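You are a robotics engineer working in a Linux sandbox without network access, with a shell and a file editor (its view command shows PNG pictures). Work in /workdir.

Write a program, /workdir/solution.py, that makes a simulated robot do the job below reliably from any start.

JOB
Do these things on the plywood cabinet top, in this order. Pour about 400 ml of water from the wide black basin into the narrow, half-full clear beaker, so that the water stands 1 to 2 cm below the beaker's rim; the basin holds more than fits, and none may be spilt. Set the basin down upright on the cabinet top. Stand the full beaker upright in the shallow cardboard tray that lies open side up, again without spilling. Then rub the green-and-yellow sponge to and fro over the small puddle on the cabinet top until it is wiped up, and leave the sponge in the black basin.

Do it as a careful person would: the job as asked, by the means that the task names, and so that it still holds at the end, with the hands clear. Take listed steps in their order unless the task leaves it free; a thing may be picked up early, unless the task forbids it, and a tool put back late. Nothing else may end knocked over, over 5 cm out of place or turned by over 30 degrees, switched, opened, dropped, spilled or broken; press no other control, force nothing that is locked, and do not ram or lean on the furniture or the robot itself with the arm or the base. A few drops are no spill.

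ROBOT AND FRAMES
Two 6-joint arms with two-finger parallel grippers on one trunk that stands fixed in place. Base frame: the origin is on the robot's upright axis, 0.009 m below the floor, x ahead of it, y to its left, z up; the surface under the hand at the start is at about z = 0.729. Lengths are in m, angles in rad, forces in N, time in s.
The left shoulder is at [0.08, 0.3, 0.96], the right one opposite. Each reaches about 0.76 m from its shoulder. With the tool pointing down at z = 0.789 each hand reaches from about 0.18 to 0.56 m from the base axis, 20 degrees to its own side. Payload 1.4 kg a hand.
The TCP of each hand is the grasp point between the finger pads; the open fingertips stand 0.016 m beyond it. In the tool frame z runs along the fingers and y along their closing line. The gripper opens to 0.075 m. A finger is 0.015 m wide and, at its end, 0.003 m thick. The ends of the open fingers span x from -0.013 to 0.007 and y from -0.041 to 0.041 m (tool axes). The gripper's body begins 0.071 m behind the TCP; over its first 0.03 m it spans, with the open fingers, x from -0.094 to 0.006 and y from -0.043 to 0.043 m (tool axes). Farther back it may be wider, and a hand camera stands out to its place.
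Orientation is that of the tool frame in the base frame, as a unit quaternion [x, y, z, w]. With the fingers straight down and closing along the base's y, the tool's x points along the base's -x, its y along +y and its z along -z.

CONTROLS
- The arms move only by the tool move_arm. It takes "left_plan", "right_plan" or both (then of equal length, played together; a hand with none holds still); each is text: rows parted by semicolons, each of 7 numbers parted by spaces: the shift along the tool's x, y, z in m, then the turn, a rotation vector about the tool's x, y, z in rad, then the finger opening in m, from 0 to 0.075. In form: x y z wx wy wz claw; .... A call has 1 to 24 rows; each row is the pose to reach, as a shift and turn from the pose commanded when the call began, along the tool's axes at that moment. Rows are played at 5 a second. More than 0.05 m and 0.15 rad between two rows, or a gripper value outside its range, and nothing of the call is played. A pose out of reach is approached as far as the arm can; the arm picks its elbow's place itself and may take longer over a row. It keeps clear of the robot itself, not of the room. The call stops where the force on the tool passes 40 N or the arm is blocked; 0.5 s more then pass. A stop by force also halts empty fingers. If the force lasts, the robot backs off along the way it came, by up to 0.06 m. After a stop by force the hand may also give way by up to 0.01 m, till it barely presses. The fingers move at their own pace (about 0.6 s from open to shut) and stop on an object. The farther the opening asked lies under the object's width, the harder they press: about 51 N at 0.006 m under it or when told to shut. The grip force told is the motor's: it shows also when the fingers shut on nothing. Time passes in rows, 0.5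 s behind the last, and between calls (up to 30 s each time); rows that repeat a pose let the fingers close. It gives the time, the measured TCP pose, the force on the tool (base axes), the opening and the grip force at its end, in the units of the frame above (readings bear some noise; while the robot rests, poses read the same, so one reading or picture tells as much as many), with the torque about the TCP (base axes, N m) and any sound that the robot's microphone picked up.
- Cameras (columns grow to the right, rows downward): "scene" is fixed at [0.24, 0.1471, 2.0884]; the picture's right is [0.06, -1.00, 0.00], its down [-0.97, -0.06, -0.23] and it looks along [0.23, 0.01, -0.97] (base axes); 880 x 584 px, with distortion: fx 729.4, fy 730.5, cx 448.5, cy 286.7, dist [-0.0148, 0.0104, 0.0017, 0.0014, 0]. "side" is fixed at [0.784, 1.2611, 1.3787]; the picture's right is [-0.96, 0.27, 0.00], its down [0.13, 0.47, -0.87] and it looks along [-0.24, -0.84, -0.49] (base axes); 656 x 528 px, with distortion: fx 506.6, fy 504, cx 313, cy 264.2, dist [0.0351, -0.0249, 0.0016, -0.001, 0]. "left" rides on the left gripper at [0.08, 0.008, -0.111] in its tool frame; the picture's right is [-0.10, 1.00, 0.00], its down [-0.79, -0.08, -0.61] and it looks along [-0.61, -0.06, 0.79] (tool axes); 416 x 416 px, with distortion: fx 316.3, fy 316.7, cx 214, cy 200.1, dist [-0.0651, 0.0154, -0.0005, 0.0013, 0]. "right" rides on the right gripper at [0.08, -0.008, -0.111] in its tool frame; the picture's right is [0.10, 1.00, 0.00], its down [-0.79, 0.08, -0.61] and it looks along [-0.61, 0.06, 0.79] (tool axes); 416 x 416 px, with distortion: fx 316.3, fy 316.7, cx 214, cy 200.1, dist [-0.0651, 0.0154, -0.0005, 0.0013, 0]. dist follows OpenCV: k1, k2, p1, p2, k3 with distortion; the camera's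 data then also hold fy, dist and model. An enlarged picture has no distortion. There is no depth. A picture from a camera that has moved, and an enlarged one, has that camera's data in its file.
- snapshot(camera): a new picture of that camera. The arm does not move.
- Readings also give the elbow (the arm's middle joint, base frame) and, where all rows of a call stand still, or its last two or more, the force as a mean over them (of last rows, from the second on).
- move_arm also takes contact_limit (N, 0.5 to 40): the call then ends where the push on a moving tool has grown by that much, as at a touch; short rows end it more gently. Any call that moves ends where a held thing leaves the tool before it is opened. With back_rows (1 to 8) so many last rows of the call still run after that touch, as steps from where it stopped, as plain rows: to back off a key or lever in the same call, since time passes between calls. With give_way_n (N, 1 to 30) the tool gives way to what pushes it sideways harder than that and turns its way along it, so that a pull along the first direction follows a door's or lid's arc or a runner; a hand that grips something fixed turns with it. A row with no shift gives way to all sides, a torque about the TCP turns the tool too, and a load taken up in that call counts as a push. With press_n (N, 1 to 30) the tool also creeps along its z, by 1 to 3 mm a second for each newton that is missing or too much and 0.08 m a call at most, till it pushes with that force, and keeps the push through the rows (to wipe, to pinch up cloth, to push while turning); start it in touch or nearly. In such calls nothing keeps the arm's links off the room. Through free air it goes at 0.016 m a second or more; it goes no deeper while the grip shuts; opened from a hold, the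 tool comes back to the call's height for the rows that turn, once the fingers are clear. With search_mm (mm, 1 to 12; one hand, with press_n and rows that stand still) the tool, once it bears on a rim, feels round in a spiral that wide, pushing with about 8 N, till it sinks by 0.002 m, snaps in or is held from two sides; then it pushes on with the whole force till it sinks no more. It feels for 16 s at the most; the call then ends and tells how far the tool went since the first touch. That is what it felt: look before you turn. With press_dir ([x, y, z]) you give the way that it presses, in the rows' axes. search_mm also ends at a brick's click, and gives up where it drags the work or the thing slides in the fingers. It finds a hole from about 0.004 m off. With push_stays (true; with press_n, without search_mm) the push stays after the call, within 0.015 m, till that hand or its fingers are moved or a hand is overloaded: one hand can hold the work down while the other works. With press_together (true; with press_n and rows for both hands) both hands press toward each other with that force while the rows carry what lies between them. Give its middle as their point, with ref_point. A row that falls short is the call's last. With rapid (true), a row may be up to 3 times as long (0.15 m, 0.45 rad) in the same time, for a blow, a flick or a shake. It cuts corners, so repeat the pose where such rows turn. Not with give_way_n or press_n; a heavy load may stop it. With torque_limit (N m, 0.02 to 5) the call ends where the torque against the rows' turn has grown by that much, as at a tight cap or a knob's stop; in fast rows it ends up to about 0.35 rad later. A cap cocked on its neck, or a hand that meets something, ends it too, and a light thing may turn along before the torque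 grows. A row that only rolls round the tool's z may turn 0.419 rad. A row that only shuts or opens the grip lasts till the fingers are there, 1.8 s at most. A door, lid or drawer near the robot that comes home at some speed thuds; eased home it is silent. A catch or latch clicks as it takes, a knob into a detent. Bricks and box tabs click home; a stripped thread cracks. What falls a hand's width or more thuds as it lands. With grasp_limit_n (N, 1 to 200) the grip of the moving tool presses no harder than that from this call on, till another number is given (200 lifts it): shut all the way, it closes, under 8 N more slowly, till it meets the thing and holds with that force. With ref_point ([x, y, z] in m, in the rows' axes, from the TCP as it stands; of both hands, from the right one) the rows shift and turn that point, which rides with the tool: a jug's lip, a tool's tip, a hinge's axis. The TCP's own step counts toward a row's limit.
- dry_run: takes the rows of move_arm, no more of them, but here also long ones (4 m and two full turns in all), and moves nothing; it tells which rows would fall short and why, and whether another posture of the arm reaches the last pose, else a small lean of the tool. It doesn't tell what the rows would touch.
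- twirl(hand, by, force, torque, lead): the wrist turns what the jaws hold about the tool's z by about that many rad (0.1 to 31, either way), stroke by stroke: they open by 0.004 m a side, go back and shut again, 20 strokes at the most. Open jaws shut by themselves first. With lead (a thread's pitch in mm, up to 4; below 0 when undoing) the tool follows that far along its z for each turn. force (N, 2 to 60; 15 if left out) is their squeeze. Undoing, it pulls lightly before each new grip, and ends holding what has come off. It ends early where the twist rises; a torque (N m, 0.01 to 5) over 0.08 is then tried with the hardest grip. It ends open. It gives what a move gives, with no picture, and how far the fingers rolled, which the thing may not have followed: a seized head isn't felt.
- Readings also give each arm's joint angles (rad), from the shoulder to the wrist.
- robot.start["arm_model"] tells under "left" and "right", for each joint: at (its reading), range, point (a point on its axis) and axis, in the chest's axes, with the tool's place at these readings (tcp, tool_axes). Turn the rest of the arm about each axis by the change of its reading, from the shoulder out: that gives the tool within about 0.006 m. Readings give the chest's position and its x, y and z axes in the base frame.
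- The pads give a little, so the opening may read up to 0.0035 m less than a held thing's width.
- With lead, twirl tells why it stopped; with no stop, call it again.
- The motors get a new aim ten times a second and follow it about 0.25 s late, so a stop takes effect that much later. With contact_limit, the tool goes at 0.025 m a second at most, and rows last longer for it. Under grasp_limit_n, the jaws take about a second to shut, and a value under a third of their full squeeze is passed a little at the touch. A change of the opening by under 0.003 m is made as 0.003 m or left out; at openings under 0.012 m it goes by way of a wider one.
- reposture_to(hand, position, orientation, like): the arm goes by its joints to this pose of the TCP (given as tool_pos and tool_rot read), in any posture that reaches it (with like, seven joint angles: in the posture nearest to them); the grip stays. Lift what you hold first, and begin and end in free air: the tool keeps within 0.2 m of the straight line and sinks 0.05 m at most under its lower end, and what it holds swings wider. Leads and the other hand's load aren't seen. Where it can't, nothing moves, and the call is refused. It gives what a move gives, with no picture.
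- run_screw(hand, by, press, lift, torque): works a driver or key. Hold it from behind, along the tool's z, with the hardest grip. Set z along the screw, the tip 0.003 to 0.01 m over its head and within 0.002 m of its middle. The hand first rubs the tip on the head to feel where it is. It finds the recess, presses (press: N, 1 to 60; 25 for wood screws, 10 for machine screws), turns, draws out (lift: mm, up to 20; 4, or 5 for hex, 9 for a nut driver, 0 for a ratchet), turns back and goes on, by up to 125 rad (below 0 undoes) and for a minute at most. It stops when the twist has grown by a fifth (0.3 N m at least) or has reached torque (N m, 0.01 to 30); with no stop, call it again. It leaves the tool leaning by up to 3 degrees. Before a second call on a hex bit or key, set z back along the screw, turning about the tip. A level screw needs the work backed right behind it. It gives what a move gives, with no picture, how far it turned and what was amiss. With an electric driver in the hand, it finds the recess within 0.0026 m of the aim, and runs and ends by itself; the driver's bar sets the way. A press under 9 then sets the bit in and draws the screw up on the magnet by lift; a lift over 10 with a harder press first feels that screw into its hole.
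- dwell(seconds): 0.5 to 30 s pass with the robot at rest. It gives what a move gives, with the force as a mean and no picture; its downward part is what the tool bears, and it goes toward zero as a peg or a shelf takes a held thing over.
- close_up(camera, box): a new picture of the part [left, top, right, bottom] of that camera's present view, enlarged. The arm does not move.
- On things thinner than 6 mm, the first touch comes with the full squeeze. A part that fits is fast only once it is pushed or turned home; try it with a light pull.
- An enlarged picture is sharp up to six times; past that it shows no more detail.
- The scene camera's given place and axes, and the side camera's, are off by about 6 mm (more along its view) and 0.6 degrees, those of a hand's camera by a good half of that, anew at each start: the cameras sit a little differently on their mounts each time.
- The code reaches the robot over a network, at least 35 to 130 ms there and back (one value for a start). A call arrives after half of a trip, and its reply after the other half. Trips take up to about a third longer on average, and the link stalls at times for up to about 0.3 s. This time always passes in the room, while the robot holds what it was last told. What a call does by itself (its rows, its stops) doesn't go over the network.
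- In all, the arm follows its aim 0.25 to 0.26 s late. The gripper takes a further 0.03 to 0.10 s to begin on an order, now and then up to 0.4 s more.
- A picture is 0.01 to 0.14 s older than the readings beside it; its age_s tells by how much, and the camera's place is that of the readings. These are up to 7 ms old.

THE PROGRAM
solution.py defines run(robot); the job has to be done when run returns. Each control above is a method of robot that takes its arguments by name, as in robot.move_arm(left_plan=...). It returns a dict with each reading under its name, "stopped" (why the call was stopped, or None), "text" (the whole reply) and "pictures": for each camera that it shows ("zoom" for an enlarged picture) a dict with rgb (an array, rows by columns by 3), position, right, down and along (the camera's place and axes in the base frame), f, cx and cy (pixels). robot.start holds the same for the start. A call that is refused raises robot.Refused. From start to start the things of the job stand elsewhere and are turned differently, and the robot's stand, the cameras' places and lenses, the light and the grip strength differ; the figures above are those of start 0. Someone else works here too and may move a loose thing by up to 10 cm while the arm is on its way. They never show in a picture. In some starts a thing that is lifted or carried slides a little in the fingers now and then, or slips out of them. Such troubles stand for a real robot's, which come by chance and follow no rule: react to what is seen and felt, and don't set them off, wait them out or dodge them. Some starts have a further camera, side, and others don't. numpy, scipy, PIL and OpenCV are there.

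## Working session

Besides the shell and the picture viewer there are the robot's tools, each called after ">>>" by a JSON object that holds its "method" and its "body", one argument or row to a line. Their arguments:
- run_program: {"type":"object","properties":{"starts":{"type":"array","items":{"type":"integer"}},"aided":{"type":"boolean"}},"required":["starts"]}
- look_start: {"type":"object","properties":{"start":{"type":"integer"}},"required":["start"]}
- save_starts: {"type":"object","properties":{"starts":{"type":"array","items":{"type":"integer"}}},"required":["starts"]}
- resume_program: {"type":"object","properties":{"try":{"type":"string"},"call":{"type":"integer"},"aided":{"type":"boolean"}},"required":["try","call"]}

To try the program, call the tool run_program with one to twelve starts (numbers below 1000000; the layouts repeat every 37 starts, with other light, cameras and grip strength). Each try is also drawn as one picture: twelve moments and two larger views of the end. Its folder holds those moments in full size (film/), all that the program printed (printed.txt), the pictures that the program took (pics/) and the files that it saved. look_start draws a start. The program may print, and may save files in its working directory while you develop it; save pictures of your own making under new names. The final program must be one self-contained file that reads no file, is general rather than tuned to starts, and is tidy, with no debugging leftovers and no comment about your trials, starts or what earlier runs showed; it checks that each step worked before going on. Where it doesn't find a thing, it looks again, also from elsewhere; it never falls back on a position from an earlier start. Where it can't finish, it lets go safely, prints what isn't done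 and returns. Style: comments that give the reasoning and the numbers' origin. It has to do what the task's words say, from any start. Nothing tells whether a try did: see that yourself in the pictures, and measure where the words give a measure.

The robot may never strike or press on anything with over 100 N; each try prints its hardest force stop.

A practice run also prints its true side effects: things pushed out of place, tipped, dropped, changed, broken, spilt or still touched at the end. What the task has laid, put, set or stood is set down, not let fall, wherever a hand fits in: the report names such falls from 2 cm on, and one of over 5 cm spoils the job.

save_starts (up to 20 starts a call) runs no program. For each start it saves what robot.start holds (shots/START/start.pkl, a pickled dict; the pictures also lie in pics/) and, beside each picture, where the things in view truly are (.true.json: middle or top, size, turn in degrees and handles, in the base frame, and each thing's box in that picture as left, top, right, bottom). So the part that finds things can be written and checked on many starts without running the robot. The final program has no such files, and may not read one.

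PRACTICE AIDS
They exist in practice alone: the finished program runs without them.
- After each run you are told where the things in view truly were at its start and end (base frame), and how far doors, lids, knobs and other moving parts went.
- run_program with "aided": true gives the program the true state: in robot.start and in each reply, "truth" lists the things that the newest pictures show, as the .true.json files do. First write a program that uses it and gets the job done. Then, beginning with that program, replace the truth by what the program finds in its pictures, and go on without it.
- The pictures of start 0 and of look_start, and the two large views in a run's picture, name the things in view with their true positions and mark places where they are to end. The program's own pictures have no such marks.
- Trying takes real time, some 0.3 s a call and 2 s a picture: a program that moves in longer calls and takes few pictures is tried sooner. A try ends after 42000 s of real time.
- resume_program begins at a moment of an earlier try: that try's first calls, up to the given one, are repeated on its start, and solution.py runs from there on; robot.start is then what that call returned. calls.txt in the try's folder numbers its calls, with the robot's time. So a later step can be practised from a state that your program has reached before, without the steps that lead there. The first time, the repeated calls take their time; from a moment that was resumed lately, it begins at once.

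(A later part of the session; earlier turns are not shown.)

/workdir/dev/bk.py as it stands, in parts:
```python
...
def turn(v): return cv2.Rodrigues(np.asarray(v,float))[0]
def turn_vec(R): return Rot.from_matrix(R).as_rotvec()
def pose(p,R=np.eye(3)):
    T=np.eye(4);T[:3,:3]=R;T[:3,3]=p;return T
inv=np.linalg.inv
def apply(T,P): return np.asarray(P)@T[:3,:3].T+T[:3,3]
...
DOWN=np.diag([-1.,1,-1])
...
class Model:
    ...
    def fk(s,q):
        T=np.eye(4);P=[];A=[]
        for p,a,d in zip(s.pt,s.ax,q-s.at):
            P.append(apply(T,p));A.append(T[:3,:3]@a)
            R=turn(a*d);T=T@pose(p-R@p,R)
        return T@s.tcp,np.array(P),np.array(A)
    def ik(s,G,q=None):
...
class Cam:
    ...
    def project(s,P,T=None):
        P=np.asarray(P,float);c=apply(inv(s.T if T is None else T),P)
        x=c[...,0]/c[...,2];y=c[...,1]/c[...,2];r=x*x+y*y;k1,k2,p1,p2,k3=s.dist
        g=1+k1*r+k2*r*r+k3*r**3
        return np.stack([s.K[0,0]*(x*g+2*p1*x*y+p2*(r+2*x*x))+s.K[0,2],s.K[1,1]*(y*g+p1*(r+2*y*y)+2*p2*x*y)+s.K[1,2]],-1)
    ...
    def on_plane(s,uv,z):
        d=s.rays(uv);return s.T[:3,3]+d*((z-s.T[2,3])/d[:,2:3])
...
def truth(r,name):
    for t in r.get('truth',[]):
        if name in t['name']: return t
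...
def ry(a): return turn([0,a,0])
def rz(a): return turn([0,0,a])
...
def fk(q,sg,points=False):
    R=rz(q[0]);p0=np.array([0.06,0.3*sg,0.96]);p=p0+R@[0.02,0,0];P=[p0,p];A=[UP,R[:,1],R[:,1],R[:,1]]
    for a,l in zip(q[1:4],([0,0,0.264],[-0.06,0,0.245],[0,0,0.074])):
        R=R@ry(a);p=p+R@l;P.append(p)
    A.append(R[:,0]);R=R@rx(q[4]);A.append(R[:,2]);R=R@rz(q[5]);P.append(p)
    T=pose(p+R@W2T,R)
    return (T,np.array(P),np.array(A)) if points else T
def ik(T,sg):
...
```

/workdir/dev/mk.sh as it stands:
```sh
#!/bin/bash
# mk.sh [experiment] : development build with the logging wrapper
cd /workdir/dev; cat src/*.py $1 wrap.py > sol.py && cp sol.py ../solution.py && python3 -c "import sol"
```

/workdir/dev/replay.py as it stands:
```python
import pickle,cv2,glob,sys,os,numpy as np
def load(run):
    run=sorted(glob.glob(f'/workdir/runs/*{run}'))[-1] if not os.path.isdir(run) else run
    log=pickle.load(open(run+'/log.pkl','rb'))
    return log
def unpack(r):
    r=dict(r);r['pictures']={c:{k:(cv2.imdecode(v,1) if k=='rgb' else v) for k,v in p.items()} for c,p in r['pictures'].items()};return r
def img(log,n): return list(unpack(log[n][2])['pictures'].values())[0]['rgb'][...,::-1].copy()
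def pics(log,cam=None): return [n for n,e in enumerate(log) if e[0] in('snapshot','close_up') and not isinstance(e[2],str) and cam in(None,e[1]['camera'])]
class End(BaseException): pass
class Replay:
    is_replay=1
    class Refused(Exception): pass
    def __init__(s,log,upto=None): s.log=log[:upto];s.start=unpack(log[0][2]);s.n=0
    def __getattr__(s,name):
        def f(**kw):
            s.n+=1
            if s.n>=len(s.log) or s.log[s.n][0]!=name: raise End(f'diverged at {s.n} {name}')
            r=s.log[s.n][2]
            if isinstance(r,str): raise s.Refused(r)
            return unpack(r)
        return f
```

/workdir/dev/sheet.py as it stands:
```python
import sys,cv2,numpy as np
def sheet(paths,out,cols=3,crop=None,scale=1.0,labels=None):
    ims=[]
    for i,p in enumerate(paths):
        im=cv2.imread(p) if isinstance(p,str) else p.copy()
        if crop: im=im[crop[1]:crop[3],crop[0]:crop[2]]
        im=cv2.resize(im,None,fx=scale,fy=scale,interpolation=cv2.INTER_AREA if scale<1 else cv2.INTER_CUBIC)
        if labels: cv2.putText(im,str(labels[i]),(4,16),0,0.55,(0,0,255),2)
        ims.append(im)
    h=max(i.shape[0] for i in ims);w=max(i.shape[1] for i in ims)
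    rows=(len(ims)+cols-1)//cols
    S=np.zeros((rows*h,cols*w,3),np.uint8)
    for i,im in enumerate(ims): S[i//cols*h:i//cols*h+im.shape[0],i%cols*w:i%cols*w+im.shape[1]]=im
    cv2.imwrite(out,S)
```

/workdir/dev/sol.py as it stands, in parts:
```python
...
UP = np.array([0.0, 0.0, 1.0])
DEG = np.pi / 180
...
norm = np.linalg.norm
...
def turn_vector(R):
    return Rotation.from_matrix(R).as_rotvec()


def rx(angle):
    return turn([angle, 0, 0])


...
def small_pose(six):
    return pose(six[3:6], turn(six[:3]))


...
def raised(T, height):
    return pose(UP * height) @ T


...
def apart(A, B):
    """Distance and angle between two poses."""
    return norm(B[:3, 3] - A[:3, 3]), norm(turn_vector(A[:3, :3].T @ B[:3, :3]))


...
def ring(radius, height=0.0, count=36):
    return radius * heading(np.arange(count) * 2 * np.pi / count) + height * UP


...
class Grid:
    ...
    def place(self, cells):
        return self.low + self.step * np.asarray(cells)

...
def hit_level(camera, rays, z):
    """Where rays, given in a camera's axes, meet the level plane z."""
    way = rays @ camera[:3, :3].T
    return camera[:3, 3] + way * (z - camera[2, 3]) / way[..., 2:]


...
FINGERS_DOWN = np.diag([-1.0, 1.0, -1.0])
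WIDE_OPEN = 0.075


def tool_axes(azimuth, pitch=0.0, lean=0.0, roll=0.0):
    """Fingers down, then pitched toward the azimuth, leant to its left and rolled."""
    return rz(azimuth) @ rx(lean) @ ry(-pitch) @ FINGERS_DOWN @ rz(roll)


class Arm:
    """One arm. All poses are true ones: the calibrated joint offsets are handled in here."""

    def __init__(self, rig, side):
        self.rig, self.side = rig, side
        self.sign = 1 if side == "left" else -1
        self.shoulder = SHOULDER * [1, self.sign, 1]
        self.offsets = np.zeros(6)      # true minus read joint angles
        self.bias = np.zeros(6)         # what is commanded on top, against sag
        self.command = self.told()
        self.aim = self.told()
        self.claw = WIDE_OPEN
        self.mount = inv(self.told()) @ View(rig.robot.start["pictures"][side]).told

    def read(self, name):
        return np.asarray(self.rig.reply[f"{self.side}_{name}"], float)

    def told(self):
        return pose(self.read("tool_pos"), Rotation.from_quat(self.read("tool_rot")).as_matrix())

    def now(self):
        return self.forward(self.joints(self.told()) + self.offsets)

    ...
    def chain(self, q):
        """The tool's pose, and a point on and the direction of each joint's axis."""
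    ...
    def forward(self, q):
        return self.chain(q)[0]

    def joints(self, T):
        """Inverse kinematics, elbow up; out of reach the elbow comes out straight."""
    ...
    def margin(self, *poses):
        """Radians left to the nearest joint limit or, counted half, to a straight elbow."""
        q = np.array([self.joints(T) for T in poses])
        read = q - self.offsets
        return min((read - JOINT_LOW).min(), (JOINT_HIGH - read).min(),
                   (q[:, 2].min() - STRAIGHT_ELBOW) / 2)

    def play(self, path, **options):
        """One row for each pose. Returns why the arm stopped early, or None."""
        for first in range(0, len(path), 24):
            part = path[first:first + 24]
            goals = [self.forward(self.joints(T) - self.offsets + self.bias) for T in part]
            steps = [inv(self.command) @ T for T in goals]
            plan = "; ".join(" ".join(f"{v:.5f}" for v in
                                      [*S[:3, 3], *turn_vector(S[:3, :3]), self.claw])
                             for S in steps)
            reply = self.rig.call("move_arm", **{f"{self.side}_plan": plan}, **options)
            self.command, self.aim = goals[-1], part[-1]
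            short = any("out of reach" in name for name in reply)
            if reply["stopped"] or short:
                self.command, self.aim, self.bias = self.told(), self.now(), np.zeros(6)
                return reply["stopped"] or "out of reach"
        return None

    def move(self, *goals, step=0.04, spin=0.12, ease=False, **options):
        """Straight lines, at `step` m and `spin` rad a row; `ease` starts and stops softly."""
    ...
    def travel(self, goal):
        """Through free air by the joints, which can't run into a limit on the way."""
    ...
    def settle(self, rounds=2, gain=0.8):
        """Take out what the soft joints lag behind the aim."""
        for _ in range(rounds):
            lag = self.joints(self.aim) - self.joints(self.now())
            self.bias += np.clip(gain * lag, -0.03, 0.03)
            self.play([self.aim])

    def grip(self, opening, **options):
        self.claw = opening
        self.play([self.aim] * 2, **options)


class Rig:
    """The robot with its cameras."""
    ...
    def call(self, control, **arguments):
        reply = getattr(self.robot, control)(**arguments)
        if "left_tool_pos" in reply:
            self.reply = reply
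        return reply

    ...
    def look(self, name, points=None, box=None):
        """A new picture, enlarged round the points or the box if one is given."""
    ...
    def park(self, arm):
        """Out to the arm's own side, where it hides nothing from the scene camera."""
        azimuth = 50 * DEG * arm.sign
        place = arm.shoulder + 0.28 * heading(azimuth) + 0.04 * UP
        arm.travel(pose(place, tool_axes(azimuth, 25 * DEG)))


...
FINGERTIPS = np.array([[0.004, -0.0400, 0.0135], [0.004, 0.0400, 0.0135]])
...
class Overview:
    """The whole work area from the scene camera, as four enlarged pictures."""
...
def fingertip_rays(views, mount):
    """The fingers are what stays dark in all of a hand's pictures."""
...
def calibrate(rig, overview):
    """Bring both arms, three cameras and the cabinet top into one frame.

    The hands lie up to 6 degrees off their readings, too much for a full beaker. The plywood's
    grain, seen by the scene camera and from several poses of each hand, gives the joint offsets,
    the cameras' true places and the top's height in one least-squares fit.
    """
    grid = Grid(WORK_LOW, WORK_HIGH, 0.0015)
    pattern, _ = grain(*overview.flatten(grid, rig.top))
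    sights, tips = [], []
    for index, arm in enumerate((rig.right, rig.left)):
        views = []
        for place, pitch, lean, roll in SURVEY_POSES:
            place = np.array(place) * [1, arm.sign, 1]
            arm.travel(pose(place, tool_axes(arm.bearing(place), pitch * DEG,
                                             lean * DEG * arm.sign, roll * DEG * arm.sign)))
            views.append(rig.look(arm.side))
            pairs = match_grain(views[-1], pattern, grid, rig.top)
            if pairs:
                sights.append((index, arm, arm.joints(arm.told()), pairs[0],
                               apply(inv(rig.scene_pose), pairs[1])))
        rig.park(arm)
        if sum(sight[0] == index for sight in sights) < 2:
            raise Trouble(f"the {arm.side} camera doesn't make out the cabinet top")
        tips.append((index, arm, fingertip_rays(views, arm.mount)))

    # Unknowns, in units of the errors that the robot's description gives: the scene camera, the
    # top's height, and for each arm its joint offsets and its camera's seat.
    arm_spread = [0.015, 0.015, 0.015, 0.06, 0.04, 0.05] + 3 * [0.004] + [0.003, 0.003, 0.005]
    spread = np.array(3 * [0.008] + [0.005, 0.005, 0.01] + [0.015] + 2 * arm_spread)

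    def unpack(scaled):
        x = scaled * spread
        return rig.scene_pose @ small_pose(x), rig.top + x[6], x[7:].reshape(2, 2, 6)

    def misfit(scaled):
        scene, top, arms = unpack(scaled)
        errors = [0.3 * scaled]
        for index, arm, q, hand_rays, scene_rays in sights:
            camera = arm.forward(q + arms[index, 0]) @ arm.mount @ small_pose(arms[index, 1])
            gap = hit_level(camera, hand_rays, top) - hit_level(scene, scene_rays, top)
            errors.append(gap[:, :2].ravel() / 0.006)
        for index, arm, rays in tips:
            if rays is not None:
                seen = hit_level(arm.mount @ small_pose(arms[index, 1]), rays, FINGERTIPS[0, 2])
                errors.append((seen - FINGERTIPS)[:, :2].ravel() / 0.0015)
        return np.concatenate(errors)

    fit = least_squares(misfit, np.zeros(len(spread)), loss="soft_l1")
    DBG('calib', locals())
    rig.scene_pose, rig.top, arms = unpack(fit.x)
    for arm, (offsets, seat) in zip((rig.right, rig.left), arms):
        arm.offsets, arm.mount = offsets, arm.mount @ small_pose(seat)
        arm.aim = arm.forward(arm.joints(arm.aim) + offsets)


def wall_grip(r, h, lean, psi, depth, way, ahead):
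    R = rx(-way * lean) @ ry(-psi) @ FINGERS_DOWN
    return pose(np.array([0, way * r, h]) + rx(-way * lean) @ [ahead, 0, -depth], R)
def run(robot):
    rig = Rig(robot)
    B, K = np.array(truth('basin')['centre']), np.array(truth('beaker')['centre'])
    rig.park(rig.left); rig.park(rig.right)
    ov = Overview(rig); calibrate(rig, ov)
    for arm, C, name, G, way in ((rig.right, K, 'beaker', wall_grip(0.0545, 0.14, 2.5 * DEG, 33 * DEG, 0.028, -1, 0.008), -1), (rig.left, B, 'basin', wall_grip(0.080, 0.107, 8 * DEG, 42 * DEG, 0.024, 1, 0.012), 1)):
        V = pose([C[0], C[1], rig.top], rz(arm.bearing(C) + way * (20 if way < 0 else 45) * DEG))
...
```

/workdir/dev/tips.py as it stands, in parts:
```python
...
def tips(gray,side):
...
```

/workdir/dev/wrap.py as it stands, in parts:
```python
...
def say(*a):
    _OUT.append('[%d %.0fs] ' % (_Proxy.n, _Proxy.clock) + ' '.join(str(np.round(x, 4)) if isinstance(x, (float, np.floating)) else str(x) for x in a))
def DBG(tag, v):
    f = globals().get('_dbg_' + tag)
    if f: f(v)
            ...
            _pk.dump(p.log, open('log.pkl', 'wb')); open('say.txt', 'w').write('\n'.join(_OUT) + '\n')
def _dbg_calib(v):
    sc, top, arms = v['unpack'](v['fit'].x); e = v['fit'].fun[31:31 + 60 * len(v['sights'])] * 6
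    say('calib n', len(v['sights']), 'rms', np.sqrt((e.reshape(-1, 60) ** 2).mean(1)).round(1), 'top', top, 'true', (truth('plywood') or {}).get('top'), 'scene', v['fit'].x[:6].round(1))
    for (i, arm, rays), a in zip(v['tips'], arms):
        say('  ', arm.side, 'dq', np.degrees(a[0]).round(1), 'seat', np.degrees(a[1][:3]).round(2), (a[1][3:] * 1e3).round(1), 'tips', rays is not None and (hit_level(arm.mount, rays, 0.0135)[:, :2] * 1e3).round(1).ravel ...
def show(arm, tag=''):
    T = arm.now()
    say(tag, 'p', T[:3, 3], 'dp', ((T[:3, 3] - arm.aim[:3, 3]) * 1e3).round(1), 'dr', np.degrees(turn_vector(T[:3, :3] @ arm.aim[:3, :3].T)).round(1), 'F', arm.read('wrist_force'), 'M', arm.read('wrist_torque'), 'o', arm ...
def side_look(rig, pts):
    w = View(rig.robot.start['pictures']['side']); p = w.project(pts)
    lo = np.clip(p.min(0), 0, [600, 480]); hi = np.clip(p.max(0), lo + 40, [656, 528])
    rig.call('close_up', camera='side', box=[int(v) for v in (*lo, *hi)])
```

```bash
cd /workdir/dev; cat > v.py <<'E'
import sys
from replay import *
from sheet import sheet
# v.py run cols height n n n ...
log=load(sys.argv[1]);h=int(sys.argv[3]);ns=[int(a) for a in sys.argv[4:]]
ims=[img(log,n) for n in ns];ims=[cv2.resize(i,None,fx=h/i.shape[0],fy=h/i.shape[0],interpolation=cv2.INTER_AREA) for i in ims]
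sheet(ims,'/workdir/dev/sh0.png',int(sys.argv[2]),None,1,ns)
E
python3 v.py 007_start13 4 380 35 46 57 58 77 87 88 99
```

```text
(no output)
```

View /workdir/dev/sh0.png

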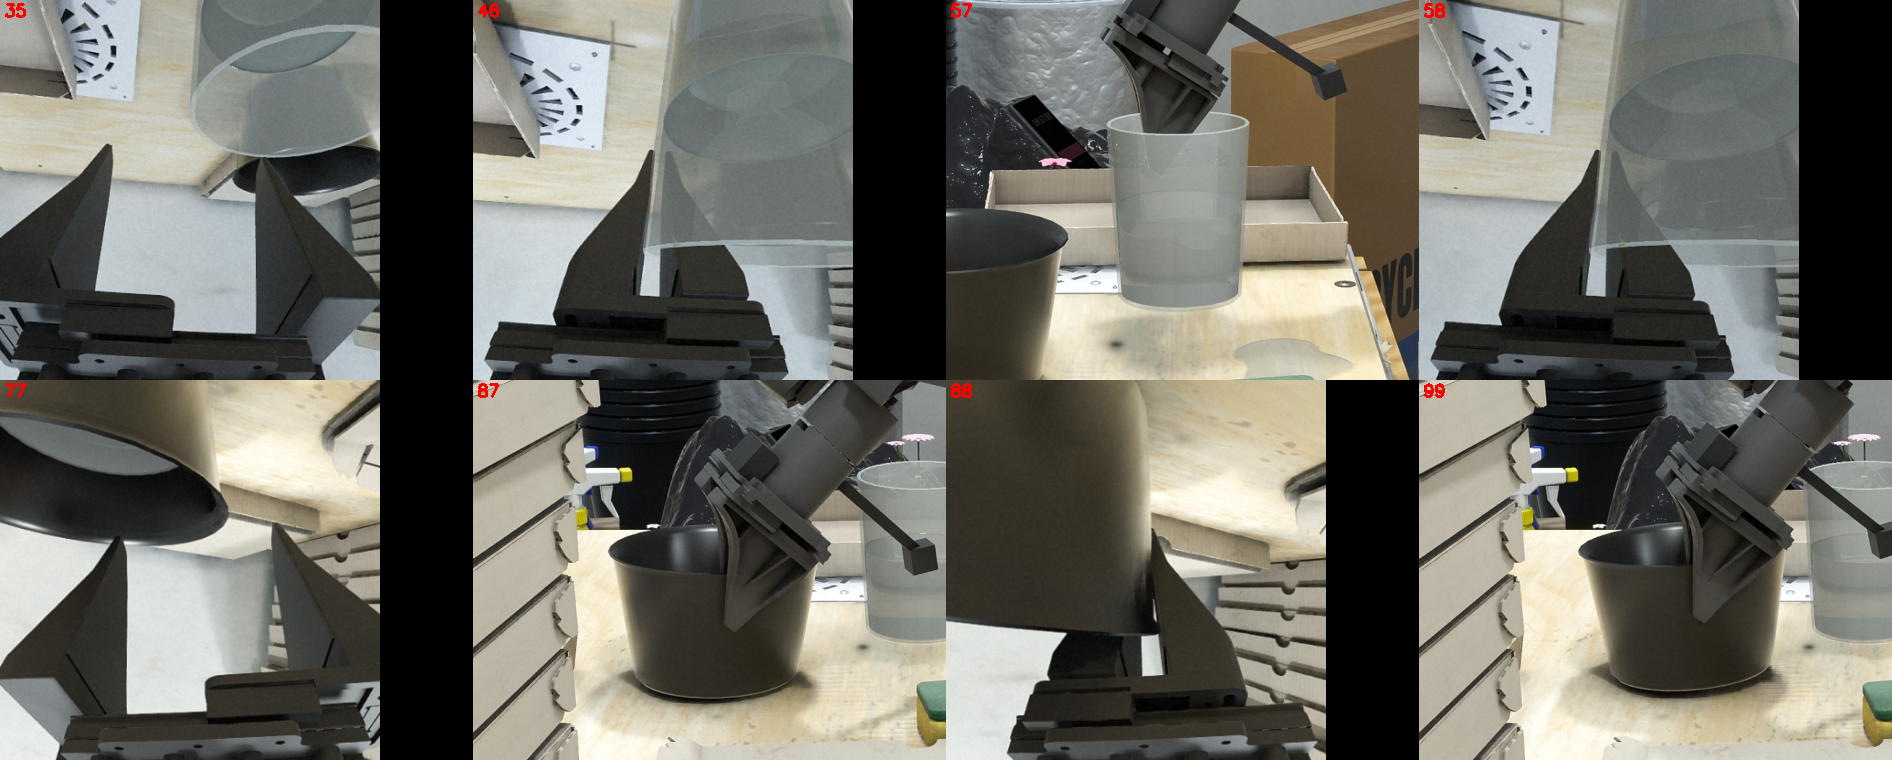

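```bash
cd /workdir/dev; cat > fitm2.py <<'E'
from bk import *
from scipy.optimize import least_squares
import glob
np.set_printoptions(suppress=True,linewidth=200)
def se(x): return pose(x[3:6],turn(x[:3]))
C=pose([0.68,0.12,0.72])
for f in sorted(glob.glob('*.cal')):
    out=pickle.load(open(f,'rb'));print(f)
    D=[]
    for side,q,cT,T,tool,n in out:
        sg=1 if side=='left' else -1;q=ik(tool,sg);_,P,A=fk(q,sg,True)
        ms=[((P[1]+P[2])/2,1.4,1),((P[2]+P[3])/2,1.0,2),(P[4],0.8,3),(apply(tool,[-.044,0,-.11]),0.8,4)]
        tq=np.array([sum(m*np.cross(p-P[j],[0,0,-9.8])@A[j] for p,m,k in ms if k>=j) for j in range(5)])/[1,8,5,1,0.4]
        D.append((sg,q,tq,inv(tool)@cT,T))
    for name,st3,st2,sc in (('joints',1e-6,1e-6,1e-6),('t3',0.02,1e-6,1e-6),('t2',1e-6,0.02,1e-6),('t3+c',0.02,1e-6,0.02),('tw+c',1e-6,0.02,0.02)):
        def res(x,raw=False):
            W=C@se(x[:6])@inv(C);E=[]
            for sg,q,tq,m,T in D:
                a=x[12:30] if sg==1 else x[30:48]
                qq=q+a[:6]+np.r_[tq*x[7:12],0]
                F=fk(qq,sg);F[:3,3]+=rz(q[0])@ry(q[1:4].sum())@a[12:15]+(np.eye(3) if name[:2]=='tw' else rz(q[0])@ry(q[1:3].sum()))@a[15:18]
                M=W@F@m@se(a[6:12])
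                M[:3,3]=C[:3,3]+(M[:3,3]-C[:3,3])*(1+x[6])
                tm=M@inv(m);tt=T@inv(m)
                E.append(np.r_[np.degrees(turn_vec(tt[:3,:3]@tm[:3,:3].T)),(tt[:3,3]-tm[:3,3])*1e3])
            E=np.array(E)
            if raw: return E
            pa=np.r_[0.01,[0.06]*5,[0.006]*3,[0.003]*3,[st3]*3,[st2]*3]
            return np.r_[(E/[.15,.15,.15,.7,.7,.7]).ravel(),x[:7]/[.003,.003,.01,.015,.015,.01,.007],x[7:12]/sc,x[12:30]/pa,x[30:]/pa]
        s=least_squares(res,np.zeros(48),loss='soft_l1',x_scale='jac');E=res(s.x,True)
        print(name,'cost %.0f'%s.cost,'mad',np.abs(E).mean(0).round(2),'W',np.degrees(s.x[2]).round(2),(s.x[3:7]*1e3).round(1),'c',np.degrees(s.x[8:12]).round(2))
        for a in (s.x[12:30],s.x[30:]): print('    dq',np.degrees(a[:6]).round(1),'m',(a[9:12]*1e3).round(0),'t',(a[12:18]*1e3).round(0))
E
python3 fitm2.py | sed 's/  */ /g'
```

```text
runs_005_start19.cal
joints cost 97 mad [0.14 0.1 0.11 0.8 0.87 0.97] W -0.99 [-20.1 0. 0.3 -0.9] c [ 0. 0. -0. 0.]
 dq [ 0.6 0. -0.2 -2.7 -0.4 -1.6] m [ 2. -1. 1.] t [ 0. 0. -0. 0. 0. -0.]
 dq [ 0.4 -0.5 0.9 -5.1 -0.2 2.3] m [-3. -2. -5.] t [ 0. -0. -0. 0. -0. -0.]
t3 cost 84 mad [0.11 0.07 0.11 0.97 0.78 0.68] W -1.15 [-21.1 -1.9 1.8 -1.9] c [ 0. -0. -0. 0.]
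 dq [ 0.4 0.5 -0.5 -2.8 -0.5 -1.9] m [ 1. -1. 1.] t [ 1. 4. -1. 0. 0. -0.]
 dq [ 0.9 0.3 0.1 -5.1 0.1 2.6] m [-3. -3. -3.] t [ 1. -4. -4. 0. -0. -0.]
t2 cost 68 mad [0.1 0.07 0.11 0.75 0.74 0.51] W -0.77 [-12.3 2.3 -3.4 6.6] c [0. 0. 0. 0.]
 dq [-0. 0.2 -1.2 -1.7 -0.5 -2. ] m [2. 0. 1.] t [ 0. 0. -0. 4. 2. -4.]
 dq [ 0.6 0.1 -2.1 -2.6 0. 2.7] m [-3. -0. -5.] t [ 0. 0. -0. 10. 1. -5.]
t3+c cost 76 mad [0.1 0.07 0.11 0.9 0.73 0.6 ] W -1.07 [-18.9 -2.1 0.5 -2. ] c [ 0.6 -0.28 0.23 0.13]
 dq [ 0.4 -1. 0.3 -2.6 -0.4 -1.9] m [ 1. -1. 1.] t [ 1. 3. 1. 0. 0. -0.]
 dq [ 0.9 -1.1 0.8 -4.9 0.1 2.7] m [-3. -3. -3.] t [ 0. -2. -2. 0. -0. -0.]
tw+c cost 67 mad [0.1 0.06 0.11 0.74 0.69 0.49] W -0.29 [-11.5 3.5 1.3 -5.2] c [ 0.54 -0.17 0.24 0.19]
 dq [-0.4 -0.6 -0.2 -2.5 -0.4 -1.9] m [ 2. -2. 1.] t [ 0. -0. 0. -5. 7. 1.]
 dq [ 0.2 -0.8 0.7 -5.1 0.1 2.7] m [-4. -3. -3.] t [ -0. 0. -0. -14. -1. 5.]
runs_005_start35.cal
joints cost 92 mad [0.13 0.1 0.13 0.51 0.87 0.81] W 1.83 [-6.5 25.3 2.2 -4.1] c [0. 0. 0. 0.]
 dq [-2.1 0.1 -0.6 -3.2 -1.3 1.4] m [ 0. 2. -6.] t [-0. -0. -0. 0. -0. -0.]
 dq [-1.8 -0.3 0.6 0.2 0.4 -1.2] m [0. 0. 9.] t [ 0. -0. -0. 0. -0. 0.]
t3 cost 88 mad [0.14 0.09 0.13 0.5 0.89 0.68] W 1.96 [-6.7 27.6 1. -3.8] c [0. 0. 0. 0.]
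 dq [-2.2 0.3 -0.9 -3.1 -1.3 1.4] m [ 0. 2. -5.] t [-0. -1. -2. 0. -0. -0.]
 dq [-1.8 0.2 -0. 0.3 0.4 -1.1] m [0. 0. 8.] t [ 2. -1. -2. -0. -0. 0.]
t2 cost 90 mad [0.14 0.09 0.13 0.48 0.89 0.78] W 1.57 [-5.5 22.8 2.1 -4.3] c [0. 0. 0. 0.]
 dq [-1.8 0.2 -1.6 -2.2 -1.3 1.5] m [ 0. 2. -6.] t [-0. -0. -0. 5. -2. -1.]
 dq [-1.4 -0.3 -0.4 1.2 0.4 -1.1] m [ 0. -0. 9.] t [ 0. -0. -0. 4. -2. 2.]
t3+c cost 83 mad [0.11 0.08 0.13 0.45 0.89 0.64] W 2.05 [-5.6 28.3 3.2 -4.3] c [ 0.26 -0.34 0.36 0.34]
 dq [-2.2 -0.2 -0.4 -3.2 -1.2 1.4] m [ 0. 2. -4.] t [ 0. -1. -1. 0. -0. -0.]
 dq [-1.8 -0.3 0.6 0.2 0.4 -1. ] m [0. 0. 9.] t [ 3. -1. -1. -0. -0. 0.]
tw+c cost 74 mad [0.11 0.08 0.13 0.31 0.92 0.67] W 0.02 [-0.5 2.8 0.9 -4.5] c [ 0.36 -0.12 0.38 0.33]
 dq [-0.1 -0.3 -0.2 -3.6 -1.2 1.5] m [ 0. 2. -4.] t [ -0. -0. 0. -12. 2. 5.]
 dq [ 0.1 -1.2 0.6 0.7 0.3 -1. ] m [0. 0. 9.] t [ 0. -0. -0. 10. 3. -1.]
```

```bash
cd /workdir/dev; cat > fitm3.py <<'E'
from bk import *
from scipy.optimize import least_squares
from scipy import ndimage
import glob
np.set_printoptions(suppress=True,linewidth=200)
def se(x): return pose(x[3:6],turn(x[:3]))
def grav(q,sg):
    tool,P,A=fk(q,sg,True)
    ms=[((P[1]+P[2])/2,1.4,1),((P[2]+P[3])/2,1.0,2),(P[4],0.8,3),(apply(tool,[-.044,0,-.11]),0.8,4)]
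    return np.array([sum(m*np.cross(p-P[j],[0,0,-9.8])@A[j] for p,m,k in ms if k>=j) for j in range(5)])/[1,8,5,1,0.4]
for f in sorted(glob.glob('*.cal')):
    out=pickle.load(open(f,'rb'))
    log=pickle.load(open('../runs/'+f[5:-4]+'/log.pkl','rb'));B=np.array(truth(log[0]['r'],'basin')['centre']);C=pose([B[0],B[1],0.72])
    c=[Cam(e['r']['pictures']['zoom']) for e in log if e['tag']=='map'][0];u,v=c.project(B).astype(int)
    lab,n=ndimage.label(ndimage.binary_opening(ndimage.binary_fill_holes(c.rgb.mean(-1)<100),iterations=6));m=lab==lab[v,u]
    P=c.on_plane(cv2.findContours(m.astype(np.uint8),cv2.RETR_EXTERNAL,cv2.CHAIN_APPROX_NONE)[0][0][:,0],B[2]+0.0535)[:,:2]
    print(f,'truth W',((P.max(0)+P.min(0))/2-B[:2])*1e3,P.max(0)-P.min(0))
    D=[]
    for side,q,cT,T,tool,n in out:
        sg=1 if side=='left' else -1;q=ik(tool,sg);D.append((sg,q,grav(q,sg),inv(tool)@cT,T))
    qh=ik(pose([0.4,0.3,0.889],DOWN),1);gh=grav(qh,1)
    for name,st in (('hard',1e-5),('soft',0.004)):
        def res(x,raw=False):
            W=C@se(x[:6])@inv(C);E=[]
            sh={sg:a[12:15]+fk(qh,sg)[:3,3]-fk(qh+a[:6],sg)[:3,3] for sg,a in((1,x[12:27]),(-1,x[27:]))}
            for sg,q,tq,m,T in D:
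                a=x[12:27] if sg==1 else x[27:]
                F=fk(q+a[:6]+np.r_[(tq-gh)*x[7:12],0],sg);F[:3,3]+=sh[sg]
                M=W@F@m@se(a[6:12])
                M[:3,3]=C[:3,3]+(M[:3,3]-C[:3,3])*(1+x[6])
                tm=M@inv(m);tt=T@inv(m)
                E.append(np.r_[np.degrees(turn_vec(tt[:3,:3]@tm[:3,:3].T)),(tt[:3,3]-tm[:3,3])*1e3])
            E=np.array(E)
            if raw: return E
            pa=np.r_[0.01,[0.06]*5,[0.006]*3,[0.003]*3,[st]*3]
            return np.r_[(E/[.15,.15,.15,.7,.7,.7]).ravel(),x[:7]/[.003,.003,.01,.015,.015,.01,.007],x[7:12]/0.02,x[12:27]/pa,x[27:]/pa]
        s=least_squares(res,np.zeros(42),loss='soft_l1',x_scale='jac');E=res(s.x,True)
        print(name,'cost %.0f'%s.cost,'mad',np.abs(E).mean(0).round(2),'W',np.degrees(s.x[2]).round(2),(s.x[3:7]*1e3).round(1),'c',np.degrees(s.x[8:12]).round(2))
        for a in (s.x[12:27],s.x[27:]): print('    dq',np.degrees(a[:6]).round(1),'m',(a[9:12]*1e3).round(0),'t',(a[12:18]*1e3).round(0))
E
python3 fitm3.py | sed 's/  */ /g'
```

```text
runs_005_start19.cal truth W [-2.93834228 6.27373623] [0.17100715 0.17067252]
hard cost 68 mad [0.1 0.07 0.11 0.72 0.71 0.52] W -0.54 [-4.2 5.5 1. -3.4] c [ 0.64 -0.22 0.24 0.17]
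 dq [-0.1 -0.3 -0.2 -2.4 -0.4 -2. ] m [ 2. -1. 1.] t [0. 0. 0.]
 dq [ 0.5 -0.4 0.7 -5. 0.1 2.9] m [-4. -3. -4.] t [-0. -0. -0.]
soft cost 67 mad [0.1 0.06 0.11 0.74 0.69 0.49] W -0.37 [-4.8 6. 1.8 -5.2] c [ 0.55 -0.19 0.25 0.19]
 dq [-0.3 -0.1 -0.4 -2.5 -0.4 -1.9] m [ 2. -2. 1.] t [1. 1. 0.]
 dq [ 0.3 -0.2 0.6 -5.1 0.1 2.7] m [-4. -3. -4.] t [-1. -1. 0.]
runs_005_start35.cal truth W [6.5122545 6.53268521] [0.17183576 0.17231902]
hard cost 79 mad [0.12 0.09 0.13 0.42 0.93 0.73] W 0.02 [5.5 6.9 1.8 0.2] c [ 0.57 -0.33 0.41 0.3 ]
 dq [-0. -0.5 0.1 -3.5 -1.1 1.3] m [ 1. 2. -4.] t [0. 0. 0.]
 dq [ 0.1 -1.4 0.9 0.8 0.4 -0.7] m [-0. 1. 10.] t [-0. -0. -0.]
soft cost 74 mad [0.11 0.08 0.13 0.31 0.92 0.68] W 0.03 [ 4.9 6. 3.1 -4.3] c [ 0.37 -0.15 0.38 0.33]
 dq [-0.2 0.1 -0.3 -3.6 -1.2 1.5] m [ 0. 2. -4.] t [-0. 2. 1.]
 dq [ 0.1 -0.8 0.5 0.7 0.3 -1. ] m [0. 0. 9.] t [ 1. -2. -0.]
```

```bash
cd /workdir/dev; cat > ed.py <<'E'
def sub(f,a,b):
    f='/workdir/dev/'+f;s=open(f).read();assert s.count(a)==1,(f,s.count(a),a);open(f,'w').write(s.replace(a,b))
E
python3 - <<'E'
from ed import sub
f='src/20_arm.py'
sub(f,'''WIDE_OPEN = 0.075
''','''WIDE_OPEN = 0.075
# N m per rad: a known load's torque over the angle by which each joint trails its command.
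STIFFNESS = np.array([80.0, 80.0, 80.0, 10.0, 10.0, 10.0])
# Balls (x, y, z, radius in the tool frame) that cover the half-open fingers, the gripper's
# body, the wrist and the camera on its stalk.
HAND_BALLS = np.array([[x, side * y, z, r] for side in (1, -1) for x, y, z, r in (
    (-0.003, 0.03, 0.004, 0.014), (-0.016, 0.035, -0.035, 0.026), (-0.015, 0.04, -0.082, 0.03),
    (-0.072, 0.03, -0.082, 0.03))] + [[-0.044, 0, -0.125, 0.035], [-0.044, 0, -0.166, 0.04],
                                      [0.035, 0, -0.118, 0.015], [0.085, 0, -0.117, 0.022]])
''')
sub(f,'''        self.bias = np.zeros(6)         # what is commanded on top, against sag
''','''        self.shift = np.zeros(3)        # true minus read place of the whole arm
        self.bias = np.zeros(6)         # commanded on top, against friction and unknown load
        self.load = np.zeros(4)         # what it carries: weight times (x, y, z, 1), tool frame
''')
sub(f,'''        return pose(self.read("tool_pos"), Rotation.from_quat(self.read("tool_rot")).as_matrix())
''','''        axes = Rotation.from_quat(self.read("tool_rot")).as_matrix()
        return pose(self.read("tool_pos") + self.shift, axes)
''')
s=open(f).read()
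a=s.index('    def play(');b=s.index('            steps = [')
s=s[:a]+'''    def balls(self, *poses):
        """Hand and arm in these poses as balls (x, y, z, radius), to check clearances."""
        found = []
        for T in poses:
            _, points, axes = self.chain(self.joints(T))
            links = np.r_[np.linspace(points[1], points[2], 4), np.linspace(points[2], points[3], 5),
                          [points[4] - 0.05 * axes[4]]]
            found += [np.c_[apply(T, HAND_BALLS[:, :3]), HAND_BALLS[:, 3]],
                      np.c_[links, np.full(len(links), 0.045)]]
        return np.concatenate(found)

    def order(self, T, load):
        """The pose to command so that the soft arm, with this load, comes to rest at T."""
        q = self.joints(T)
        _, points, axes = self.chain(q)
        torque = (axes * np.cross((T @ load)[:3] - load[3] * points, UP)).sum(1)
        return self.forward(q - self.offsets + self.bias + torque / STIFFNESS)

    def play(self, path, load=None, **options):
        """One row for each pose, while the load changes evenly to the one given.

        Returns why the arm stopped early, or None.
        """
        loads = np.linspace(self.load, self.load if load is None else load, len(path) + 1)[1:]
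        for first in range(0, len(path), 24):
            part = path[first:first + 24]
            goals = [self.order(T, load) for T, load in zip(part, loads[first:])]
            self.load = loads[first + len(part) - 1]
'''+s[b:]
open(f,'w').write(s)
f='src/30_calib.py'
s=open(f).read()
a=s.index('    # Unknowns, in units')
s=s[:a]+'''    # Unknowns, in units of the errors that the robot's description gives: the scene camera, the
    # top's height, and for each arm its joint offsets, its camera's seat and the few millimetres
    # by which the TCP is off in the start pose.
    arm_spread = ([0.006, 0.012, 0.012, 0.06, 0.04, 0.05] + 3 * [0.004] + [0.003, 0.003, 0.005]
                  + 3 * [0.002])
    spread = np.array(3 * [0.008] + [0.005, 0.005, 0.01] + [0.015] + 2 * arm_spread)

    def unpack(scaled):
        x, found = scaled * spread, {}
        for (arm, home), part in zip(homes.items(), x[7:].reshape(2, -1)):
            shift = part[12:] + (arm.forward(home) - arm.forward(home + part[:6]))[:3, 3]
            found[arm] = part[:6], shift, arm.mount @ small_pose(part[6:])
        return rig.scene_pose @ small_pose(x), rig.top + x[6], found

    def misfit(scaled):
        scene, top, found = unpack(scaled)
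        errors = [0.3 * scaled]
        for arm, q, hand_rays, scene_rays in sights:
            offsets, shift, mount = found[arm]
            camera = pose(shift) @ arm.forward(q + offsets) @ mount
            gap = hit_level(camera, hand_rays, top) - hit_level(scene, scene_rays, top)
            errors.append(gap[:, :2].ravel() / 0.01)
        for arm, rays in tips.items():
            if rays is not None:
                seen = hit_level(found[arm][2], rays, FINGERTIPS[0, 2])
                errors.append((seen - FINGERTIPS)[:, :2].ravel() / 0.002)
        return np.concatenate(errors)

    fit = least_squares(misfit, np.zeros(len(spread)), loss="soft_l1")
    DBG('calib', locals())
    rig.scene_pose, rig.top, found = unpack(fit.x)
    for arm, (offsets, shift, mount) in found.items():
        q = arm.joints(arm.command)
        arm.offsets, arm.shift, arm.mount = offsets, shift, mount
        arm.shoulder = arm.shoulder + shift
        arm.command, arm.aim = arm.forward(q), arm.forward(q + offsets)


'''
open(f,'w').write(s)
sub(f,'''    sights, tips = [], []
    for index, arm in enumerate((rig.right, rig.left)):
''','''    sights, tips = [], {}
    homes = {arm: arm.home for arm in (rig.right, rig.left)}
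    for arm in homes:
''')
sub(f,'sights.append((index, arm, ','sights.append((arm, ')
sub(f,'sight[0] == index','sight[0] is arm')
sub(f,'tips.append((index, arm, fingertip_rays(views, arm.mount)))','tips[arm] = fingertip_rays(views, arm.mount)')
sub('src/20_arm.py','''        self.claw = WIDE_OPEN
''','''        self.home = self.joints(self.told())
        self.claw = WIDE_OPEN
''')
s=open('wrap.py').read()
a=s.index('def _dbg_calib');b=s.index('def show(')
s=s[:a]+'''def _dbg_calib(v):
    sc, top, found = v['unpack'](v['fit'].x); e = v['fit'].fun[37:37 + 60 * len(v['sights'])] * 10
    say('calib rms', np.sqrt((e.reshape(-1, 60) ** 2).mean(1)).round(1), 'top', top, 'true', (truth('plywood') or {}).get('top'), 'scene', v['fit'].x[:6].round(1))
    for arm, (o, sh, m) in found.items():
        rays = v['tips'][arm]
        say('  ', arm.side, 'dq', np.degrees(o).round(1), 'seat', ((inv(arm.mount) @ m)[:3, 3] * 1e3).round(1), 'tips', rays is not None and (hit_level(arm.mount, rays, 0.0135)[:, :2] * 1e3).round(1).ravel())
'''+s[b:]
open('wrap.py','w').write(s)
E
cat > src/40_vessel.py <<'E'
# ------------------------------------------------------------------- vessels

class Vessel:
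    """A round, thin-walled vessel. Its frame sits in the middle of its foot, z up its axis."""

    def __init__(self, name, height, foot, neck, rim, weight):
        """Outer radii at the foot, of the wall at the top and of the rim; empty weight in N."""
        self.name, self.height, self.weight = name, height, weight
        self.foot, self.neck, self.rim = foot, neck, rim
        self.slope = np.arctan2(neck - foot, height)
        # Its inside as cubes of 4 mm, to reckon volumes and centres of mass at any tilt.
        across = np.arange(-0.086, 0.09, 0.004)
        cubes = np.stack(np.meshgrid(across, across, np.arange(WALL + 0.002, height, 0.004)), -1)
        self.cubes = cubes[norm(cubes[..., :2], axis=-1) < self.inner(cubes[..., 2])]

    def inner(self, height):
        return self.foot - WALL + height * np.tan(self.slope)

    def litres_at(self, level):
        return 1000 * np.pi * self.inner((level + WALL) / 2) ** 2 * (level - WALL)

    def litres_kept(self, tilt):
        """What stays below the lowest point of the rim at this tilt."""
        up = np.array([-np.sin(tilt), 0, np.cos(tilt)])
        lip = np.array([self.inner(self.height), 0, self.height])
        return CUBE_LITRES * np.clip((lip - self.cubes) @ up / 0.004 + 0.5, 0, 1).sum()

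    def load(self, place, litres):
        """Weight times (x, y, z, 1) of its centre of mass, in the vessel's frame."""
        lowest = np.argsort(self.cubes @ place[2, :3])[:max(int(litres / CUBE_LITRES), 1)]
        return (9.8 * litres * np.r_[self.cubes[lowest].mean(0), 1]
                + self.weight * np.array([0, 0, 0.4 * self.height, 1]))

    def gap(self, place, balls):
        """Least distance from these balls to the vessel, taken as solid."""
        local = apply(inv(place), balls[:, :3])
        radius = np.interp(local[:, 2], [0, self.height], [self.foot, self.rim])
        out = norm(local[:, :2], axis=1) - radius
        over = np.abs(local[:, 2] - self.height / 2) - self.height / 2
        distance = np.where((out > 0) & (over > 0), np.hypot(out, over), np.maximum(out, over))
        return (distance - balls[:, 3]).min()

    def outline(self, place, border=0.0):
        """Points round its foot and its rim."""
        return apply(place, np.r_[ring(self.foot + border, -border),
                                  ring(self.rim + border, self.height + border)])

    def balls(self, place):
        return np.c_[self.outline(place), np.zeros(72)]

    def pinch(self, pitch, way):
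        """The tool's pose in the vessel's frame when it pinches the wall on the side `way` of y.

        Both vessels are wider than the gripper opens. The fingers lie flat on the wall, pitched
        forward for reach, and go as deep as the gripper's body (0.071 m behind the TCP) lets
        them, since the water's weight levers them apart. The TCP lies ahead of the wall's apex,
        so that the part of the slanting fingers that is under the rim is centred on it.
        """
        depth = min(0.071 * np.cos(pitch) - 0.006 * np.sin(pitch) - 0.012, 0.032)
        lean = rx(-way * self.slope)
        tcp = [0, way * (self.neck - WALL / 2), self.height] + lean @ [0.014 * np.tan(pitch), 0, -depth]
        return pose(tcp, lean @ ry(-pitch) @ FINGERS_DOWN)


# Sizes are read off enlarged pictures of the two; the weights are those of so much plastic.
WALL = 0.003
CUBE_LITRES = 1000 * 0.004 ** 3
BASIN = Vessel("basin", height=0.107, foot=0.0655, neck=0.0805, rim=0.0855, weight=0.9)
BEAKER = Vessel("beaker", height=0.140, foot=0.0495, neck=0.056, rim=0.056, weight=0.7)


E
cat > e4.py <<'E'
def pour_place(beaker, way, lip, tilt, inside=0.03, over=None):
    if over is None: over = min(0.015 + (inside + 0.003) / np.tan(tilt + BASIN.slope), 0.125)
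    return pose(beaker[:3, 3], rz(way)) @ pose([inside - BEAKER.rim, 0, BEAKER.height + over], ry(tilt)) @ pose([-BASIN.rim, 0, -BASIN.height], rz(-lip))
def run(robot):
    rig = Rig(robot)
    rig.park(rig.left); rig.park(rig.right)
    ov = Overview(rig); calibrate(rig, ov)
    rig.look('scene')
    B, K = np.array(truth('basin')['centre']), np.array(truth('beaker')['centre'])
    arm, eye = rig.left, rig.right
    beaker = pose([*K[:2], rig.top])
    G = BASIN.pinch(45 * DEG, 1)
    c = [pose([*B[:2], rig.top], rz(a * DEG)) for a in range(-90, 90, 10)]
    V = max(c, key=lambda V: min(arm.margin(V @ G, raised(V @ G, 0.07)), 0.4) + min(BEAKER.gap(beaker, arm.balls(V @ G)) - 0.03, 0) * 20)
    T = V @ G
    tilts = np.array([20, 35, 50, 62]) * DEG
    way, lip = max(((w * DEG, l * DEG) for w in range(-180, -60, 10) for l in (-90, -105, -120, -135)), key=lambda a: arm.margin(*[pour_place(beaker, *a, t) @ G for t in tilts]))
    P = [pour_place(beaker, way, lip, t) for t in tilts]
    say('margin', arm.margin(T, raised(T, 0.07)), 'pour', way / DEG, lip / DEG, arm.margin(*[p @ G for p in P]))
    busy = np.concatenate([arm.balls(*[p @ G for p in P])] + [BASIN.balls(p) for p in P])
    best = None
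    for az in (-70, -50, -30, 30, 50, 70):
        for spin in range(-90, 91, 15):
            for dist in (0.36, 0.42):
                a = way + np.pi + az * DEG
                R = rz(a) @ ry(42 * DEG) @ np.array([[0, 0, 1], [1, 0, 0], [0, 1, 0]]) @ rz(spin * DEG)
                W = pose(beaker[:3, 3] + 0.13 * UP - dist * R[:, 2], R @ rx(-8 * DEG)) @ inv(eye.mount)
                m = eye.margin(W)
                if m < 0.1: continue
                b = eye.balls(W); gap = (norm(b[:, None, :3] - busy[None, :, :3], axis=-1) - b[:, None, 3] - busy[None, :, 3]).min()
                sc = min(m, 0.3) + 10 * min(gap, 0.06) + 0.002 * abs(az) - 0.0005 * abs(spin)
                if best is None or sc > best[0]: best = (sc, W, az, spin, dist, m, gap)
    say('watch', best[2:])
    def tr(tag):
        t = truth('basin'); T = arm.now()
        say(tag, 'dp', ((T[:3, 3] - arm.aim[:3, 3]) * 1e3).round(0), 'dr', np.degrees(turn_vector(T[:3, :3] @ arm.aim[:3, :3].T)).round(1), 'bias', np.degrees(arm.bias).round(1), 'o', arm.read('opening'), t and ('inhand', ((apply(G @ inv(T), t['centre']) - [0, 0, .0535]) * 1e3).round(0), t['tilt'], t['yaw']))
    arm.travel(raised(T, 0.12)); arm.move(raised(T, 0.07)); arm.settle(); rig.look(arm.side)
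    arm.grip(0.045); arm.move(T, step=0.012); arm.settle(); tr('down')
    arm.grip(0.015); arm.grip(0.0); tr('shut'); rig.look(arm.side)
    litres = 0.65
    arm.move(raised(T, 0.006), step=0.001, load=inv(G) @ BASIN.load(V, litres)); tr('ff')
    arm.move(raised(T, 0.03), step=0.006, ease=True); tr('up'); arm.settle(); tr('settled'); rig.look(arm.side)
    P0 = pour_place(beaker, way, lip, 0, -0.03, 0.03)
    arm.move(pose([*P0[:2, 3], rig.top + 0.05], P0[:3, :3]) @ G, step=0.012, spin=0.05, ease=True); tr('near')
    eye.travel(best[1])
    pts = np.r_[BEAKER.outline(beaker, 0.01), BEAKER.outline(raised(beaker, 0.05), 0.01)]
    rig.look('right')
    p = pour_place(beaker, way, lip, 20 * DEG, 0.0, 0.08); arm.move(p @ G, step=0.01, spin=0.03, ease=True, load=inv(G) @ BASIN.load(p, litres)); arm.settle(1); tr('20')
    for t in (26, 29, 32, 35, 38, 41, 44, 47, 50):
        p = pour_place(beaker, way, lip, t * DEG); litres = min(litres, BASIN.litres_kept(t * DEG))
        arm.move(p @ G, step=0.006, spin=0.01, load=inv(G) @ BASIN.load(p, litres)); rig.look('right', pts); 
        rig.call('dwell', seconds=2); rig.look('right', pts); tr(t)
        if t in (26, 44): side_look(rig, np.r_[pts, BASIN.outline(p, 0.03)]); rig.look('scene', np.r_[pts, BASIN.outline(p, 0.03)]); rig.look('left')
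    p = pour_place(beaker, way, lip, 35 * DEG); arm.move(p @ G, step=0.01, spin=0.03, ease=True, load=inv(G) @ BASIN.load(p, litres)); rig.look('right', pts)
    arm.move(P0 @ G, step=0.01, spin=0.05, ease=True, load=inv(G) @ BASIN.load(V, litres))
    arm.move(raised(T, 0.03), step=0.015, ease=True); arm.settle(1); tr('back'); arm.move(T, step=0.004); arm.play([T] * 4, load=np.zeros(4)); tr('down'); arm.grip(0.045); arm.move(raised(T, 0.12)); rig.look('scene', BEAKER.outline(beaker, 0.1))
E
./mk.sh e4.py; python3 -c "
from sol import *
print([(t,round(BASIN.litres_kept(t*DEG),2)) for t in range(25,80,5)]); print(BEAKER.litres_at(0.075),BEAKER.litres_at(0.125),BASIN.litres_at(0.05))" | sed 's/np.float64//g'
```

```text
[(25, (1.0)), (30, (0.86)), (35, (0.73)), (40, (0.58)), (45, (0.46)), (50, (0.35)), (55, (0.26)), (60, (0.18)), (65, (0.12)), (70, (0.07)), (75, (0.03))]
0.5279214236163531 0.9380340568660473 0.6473809035424853
```

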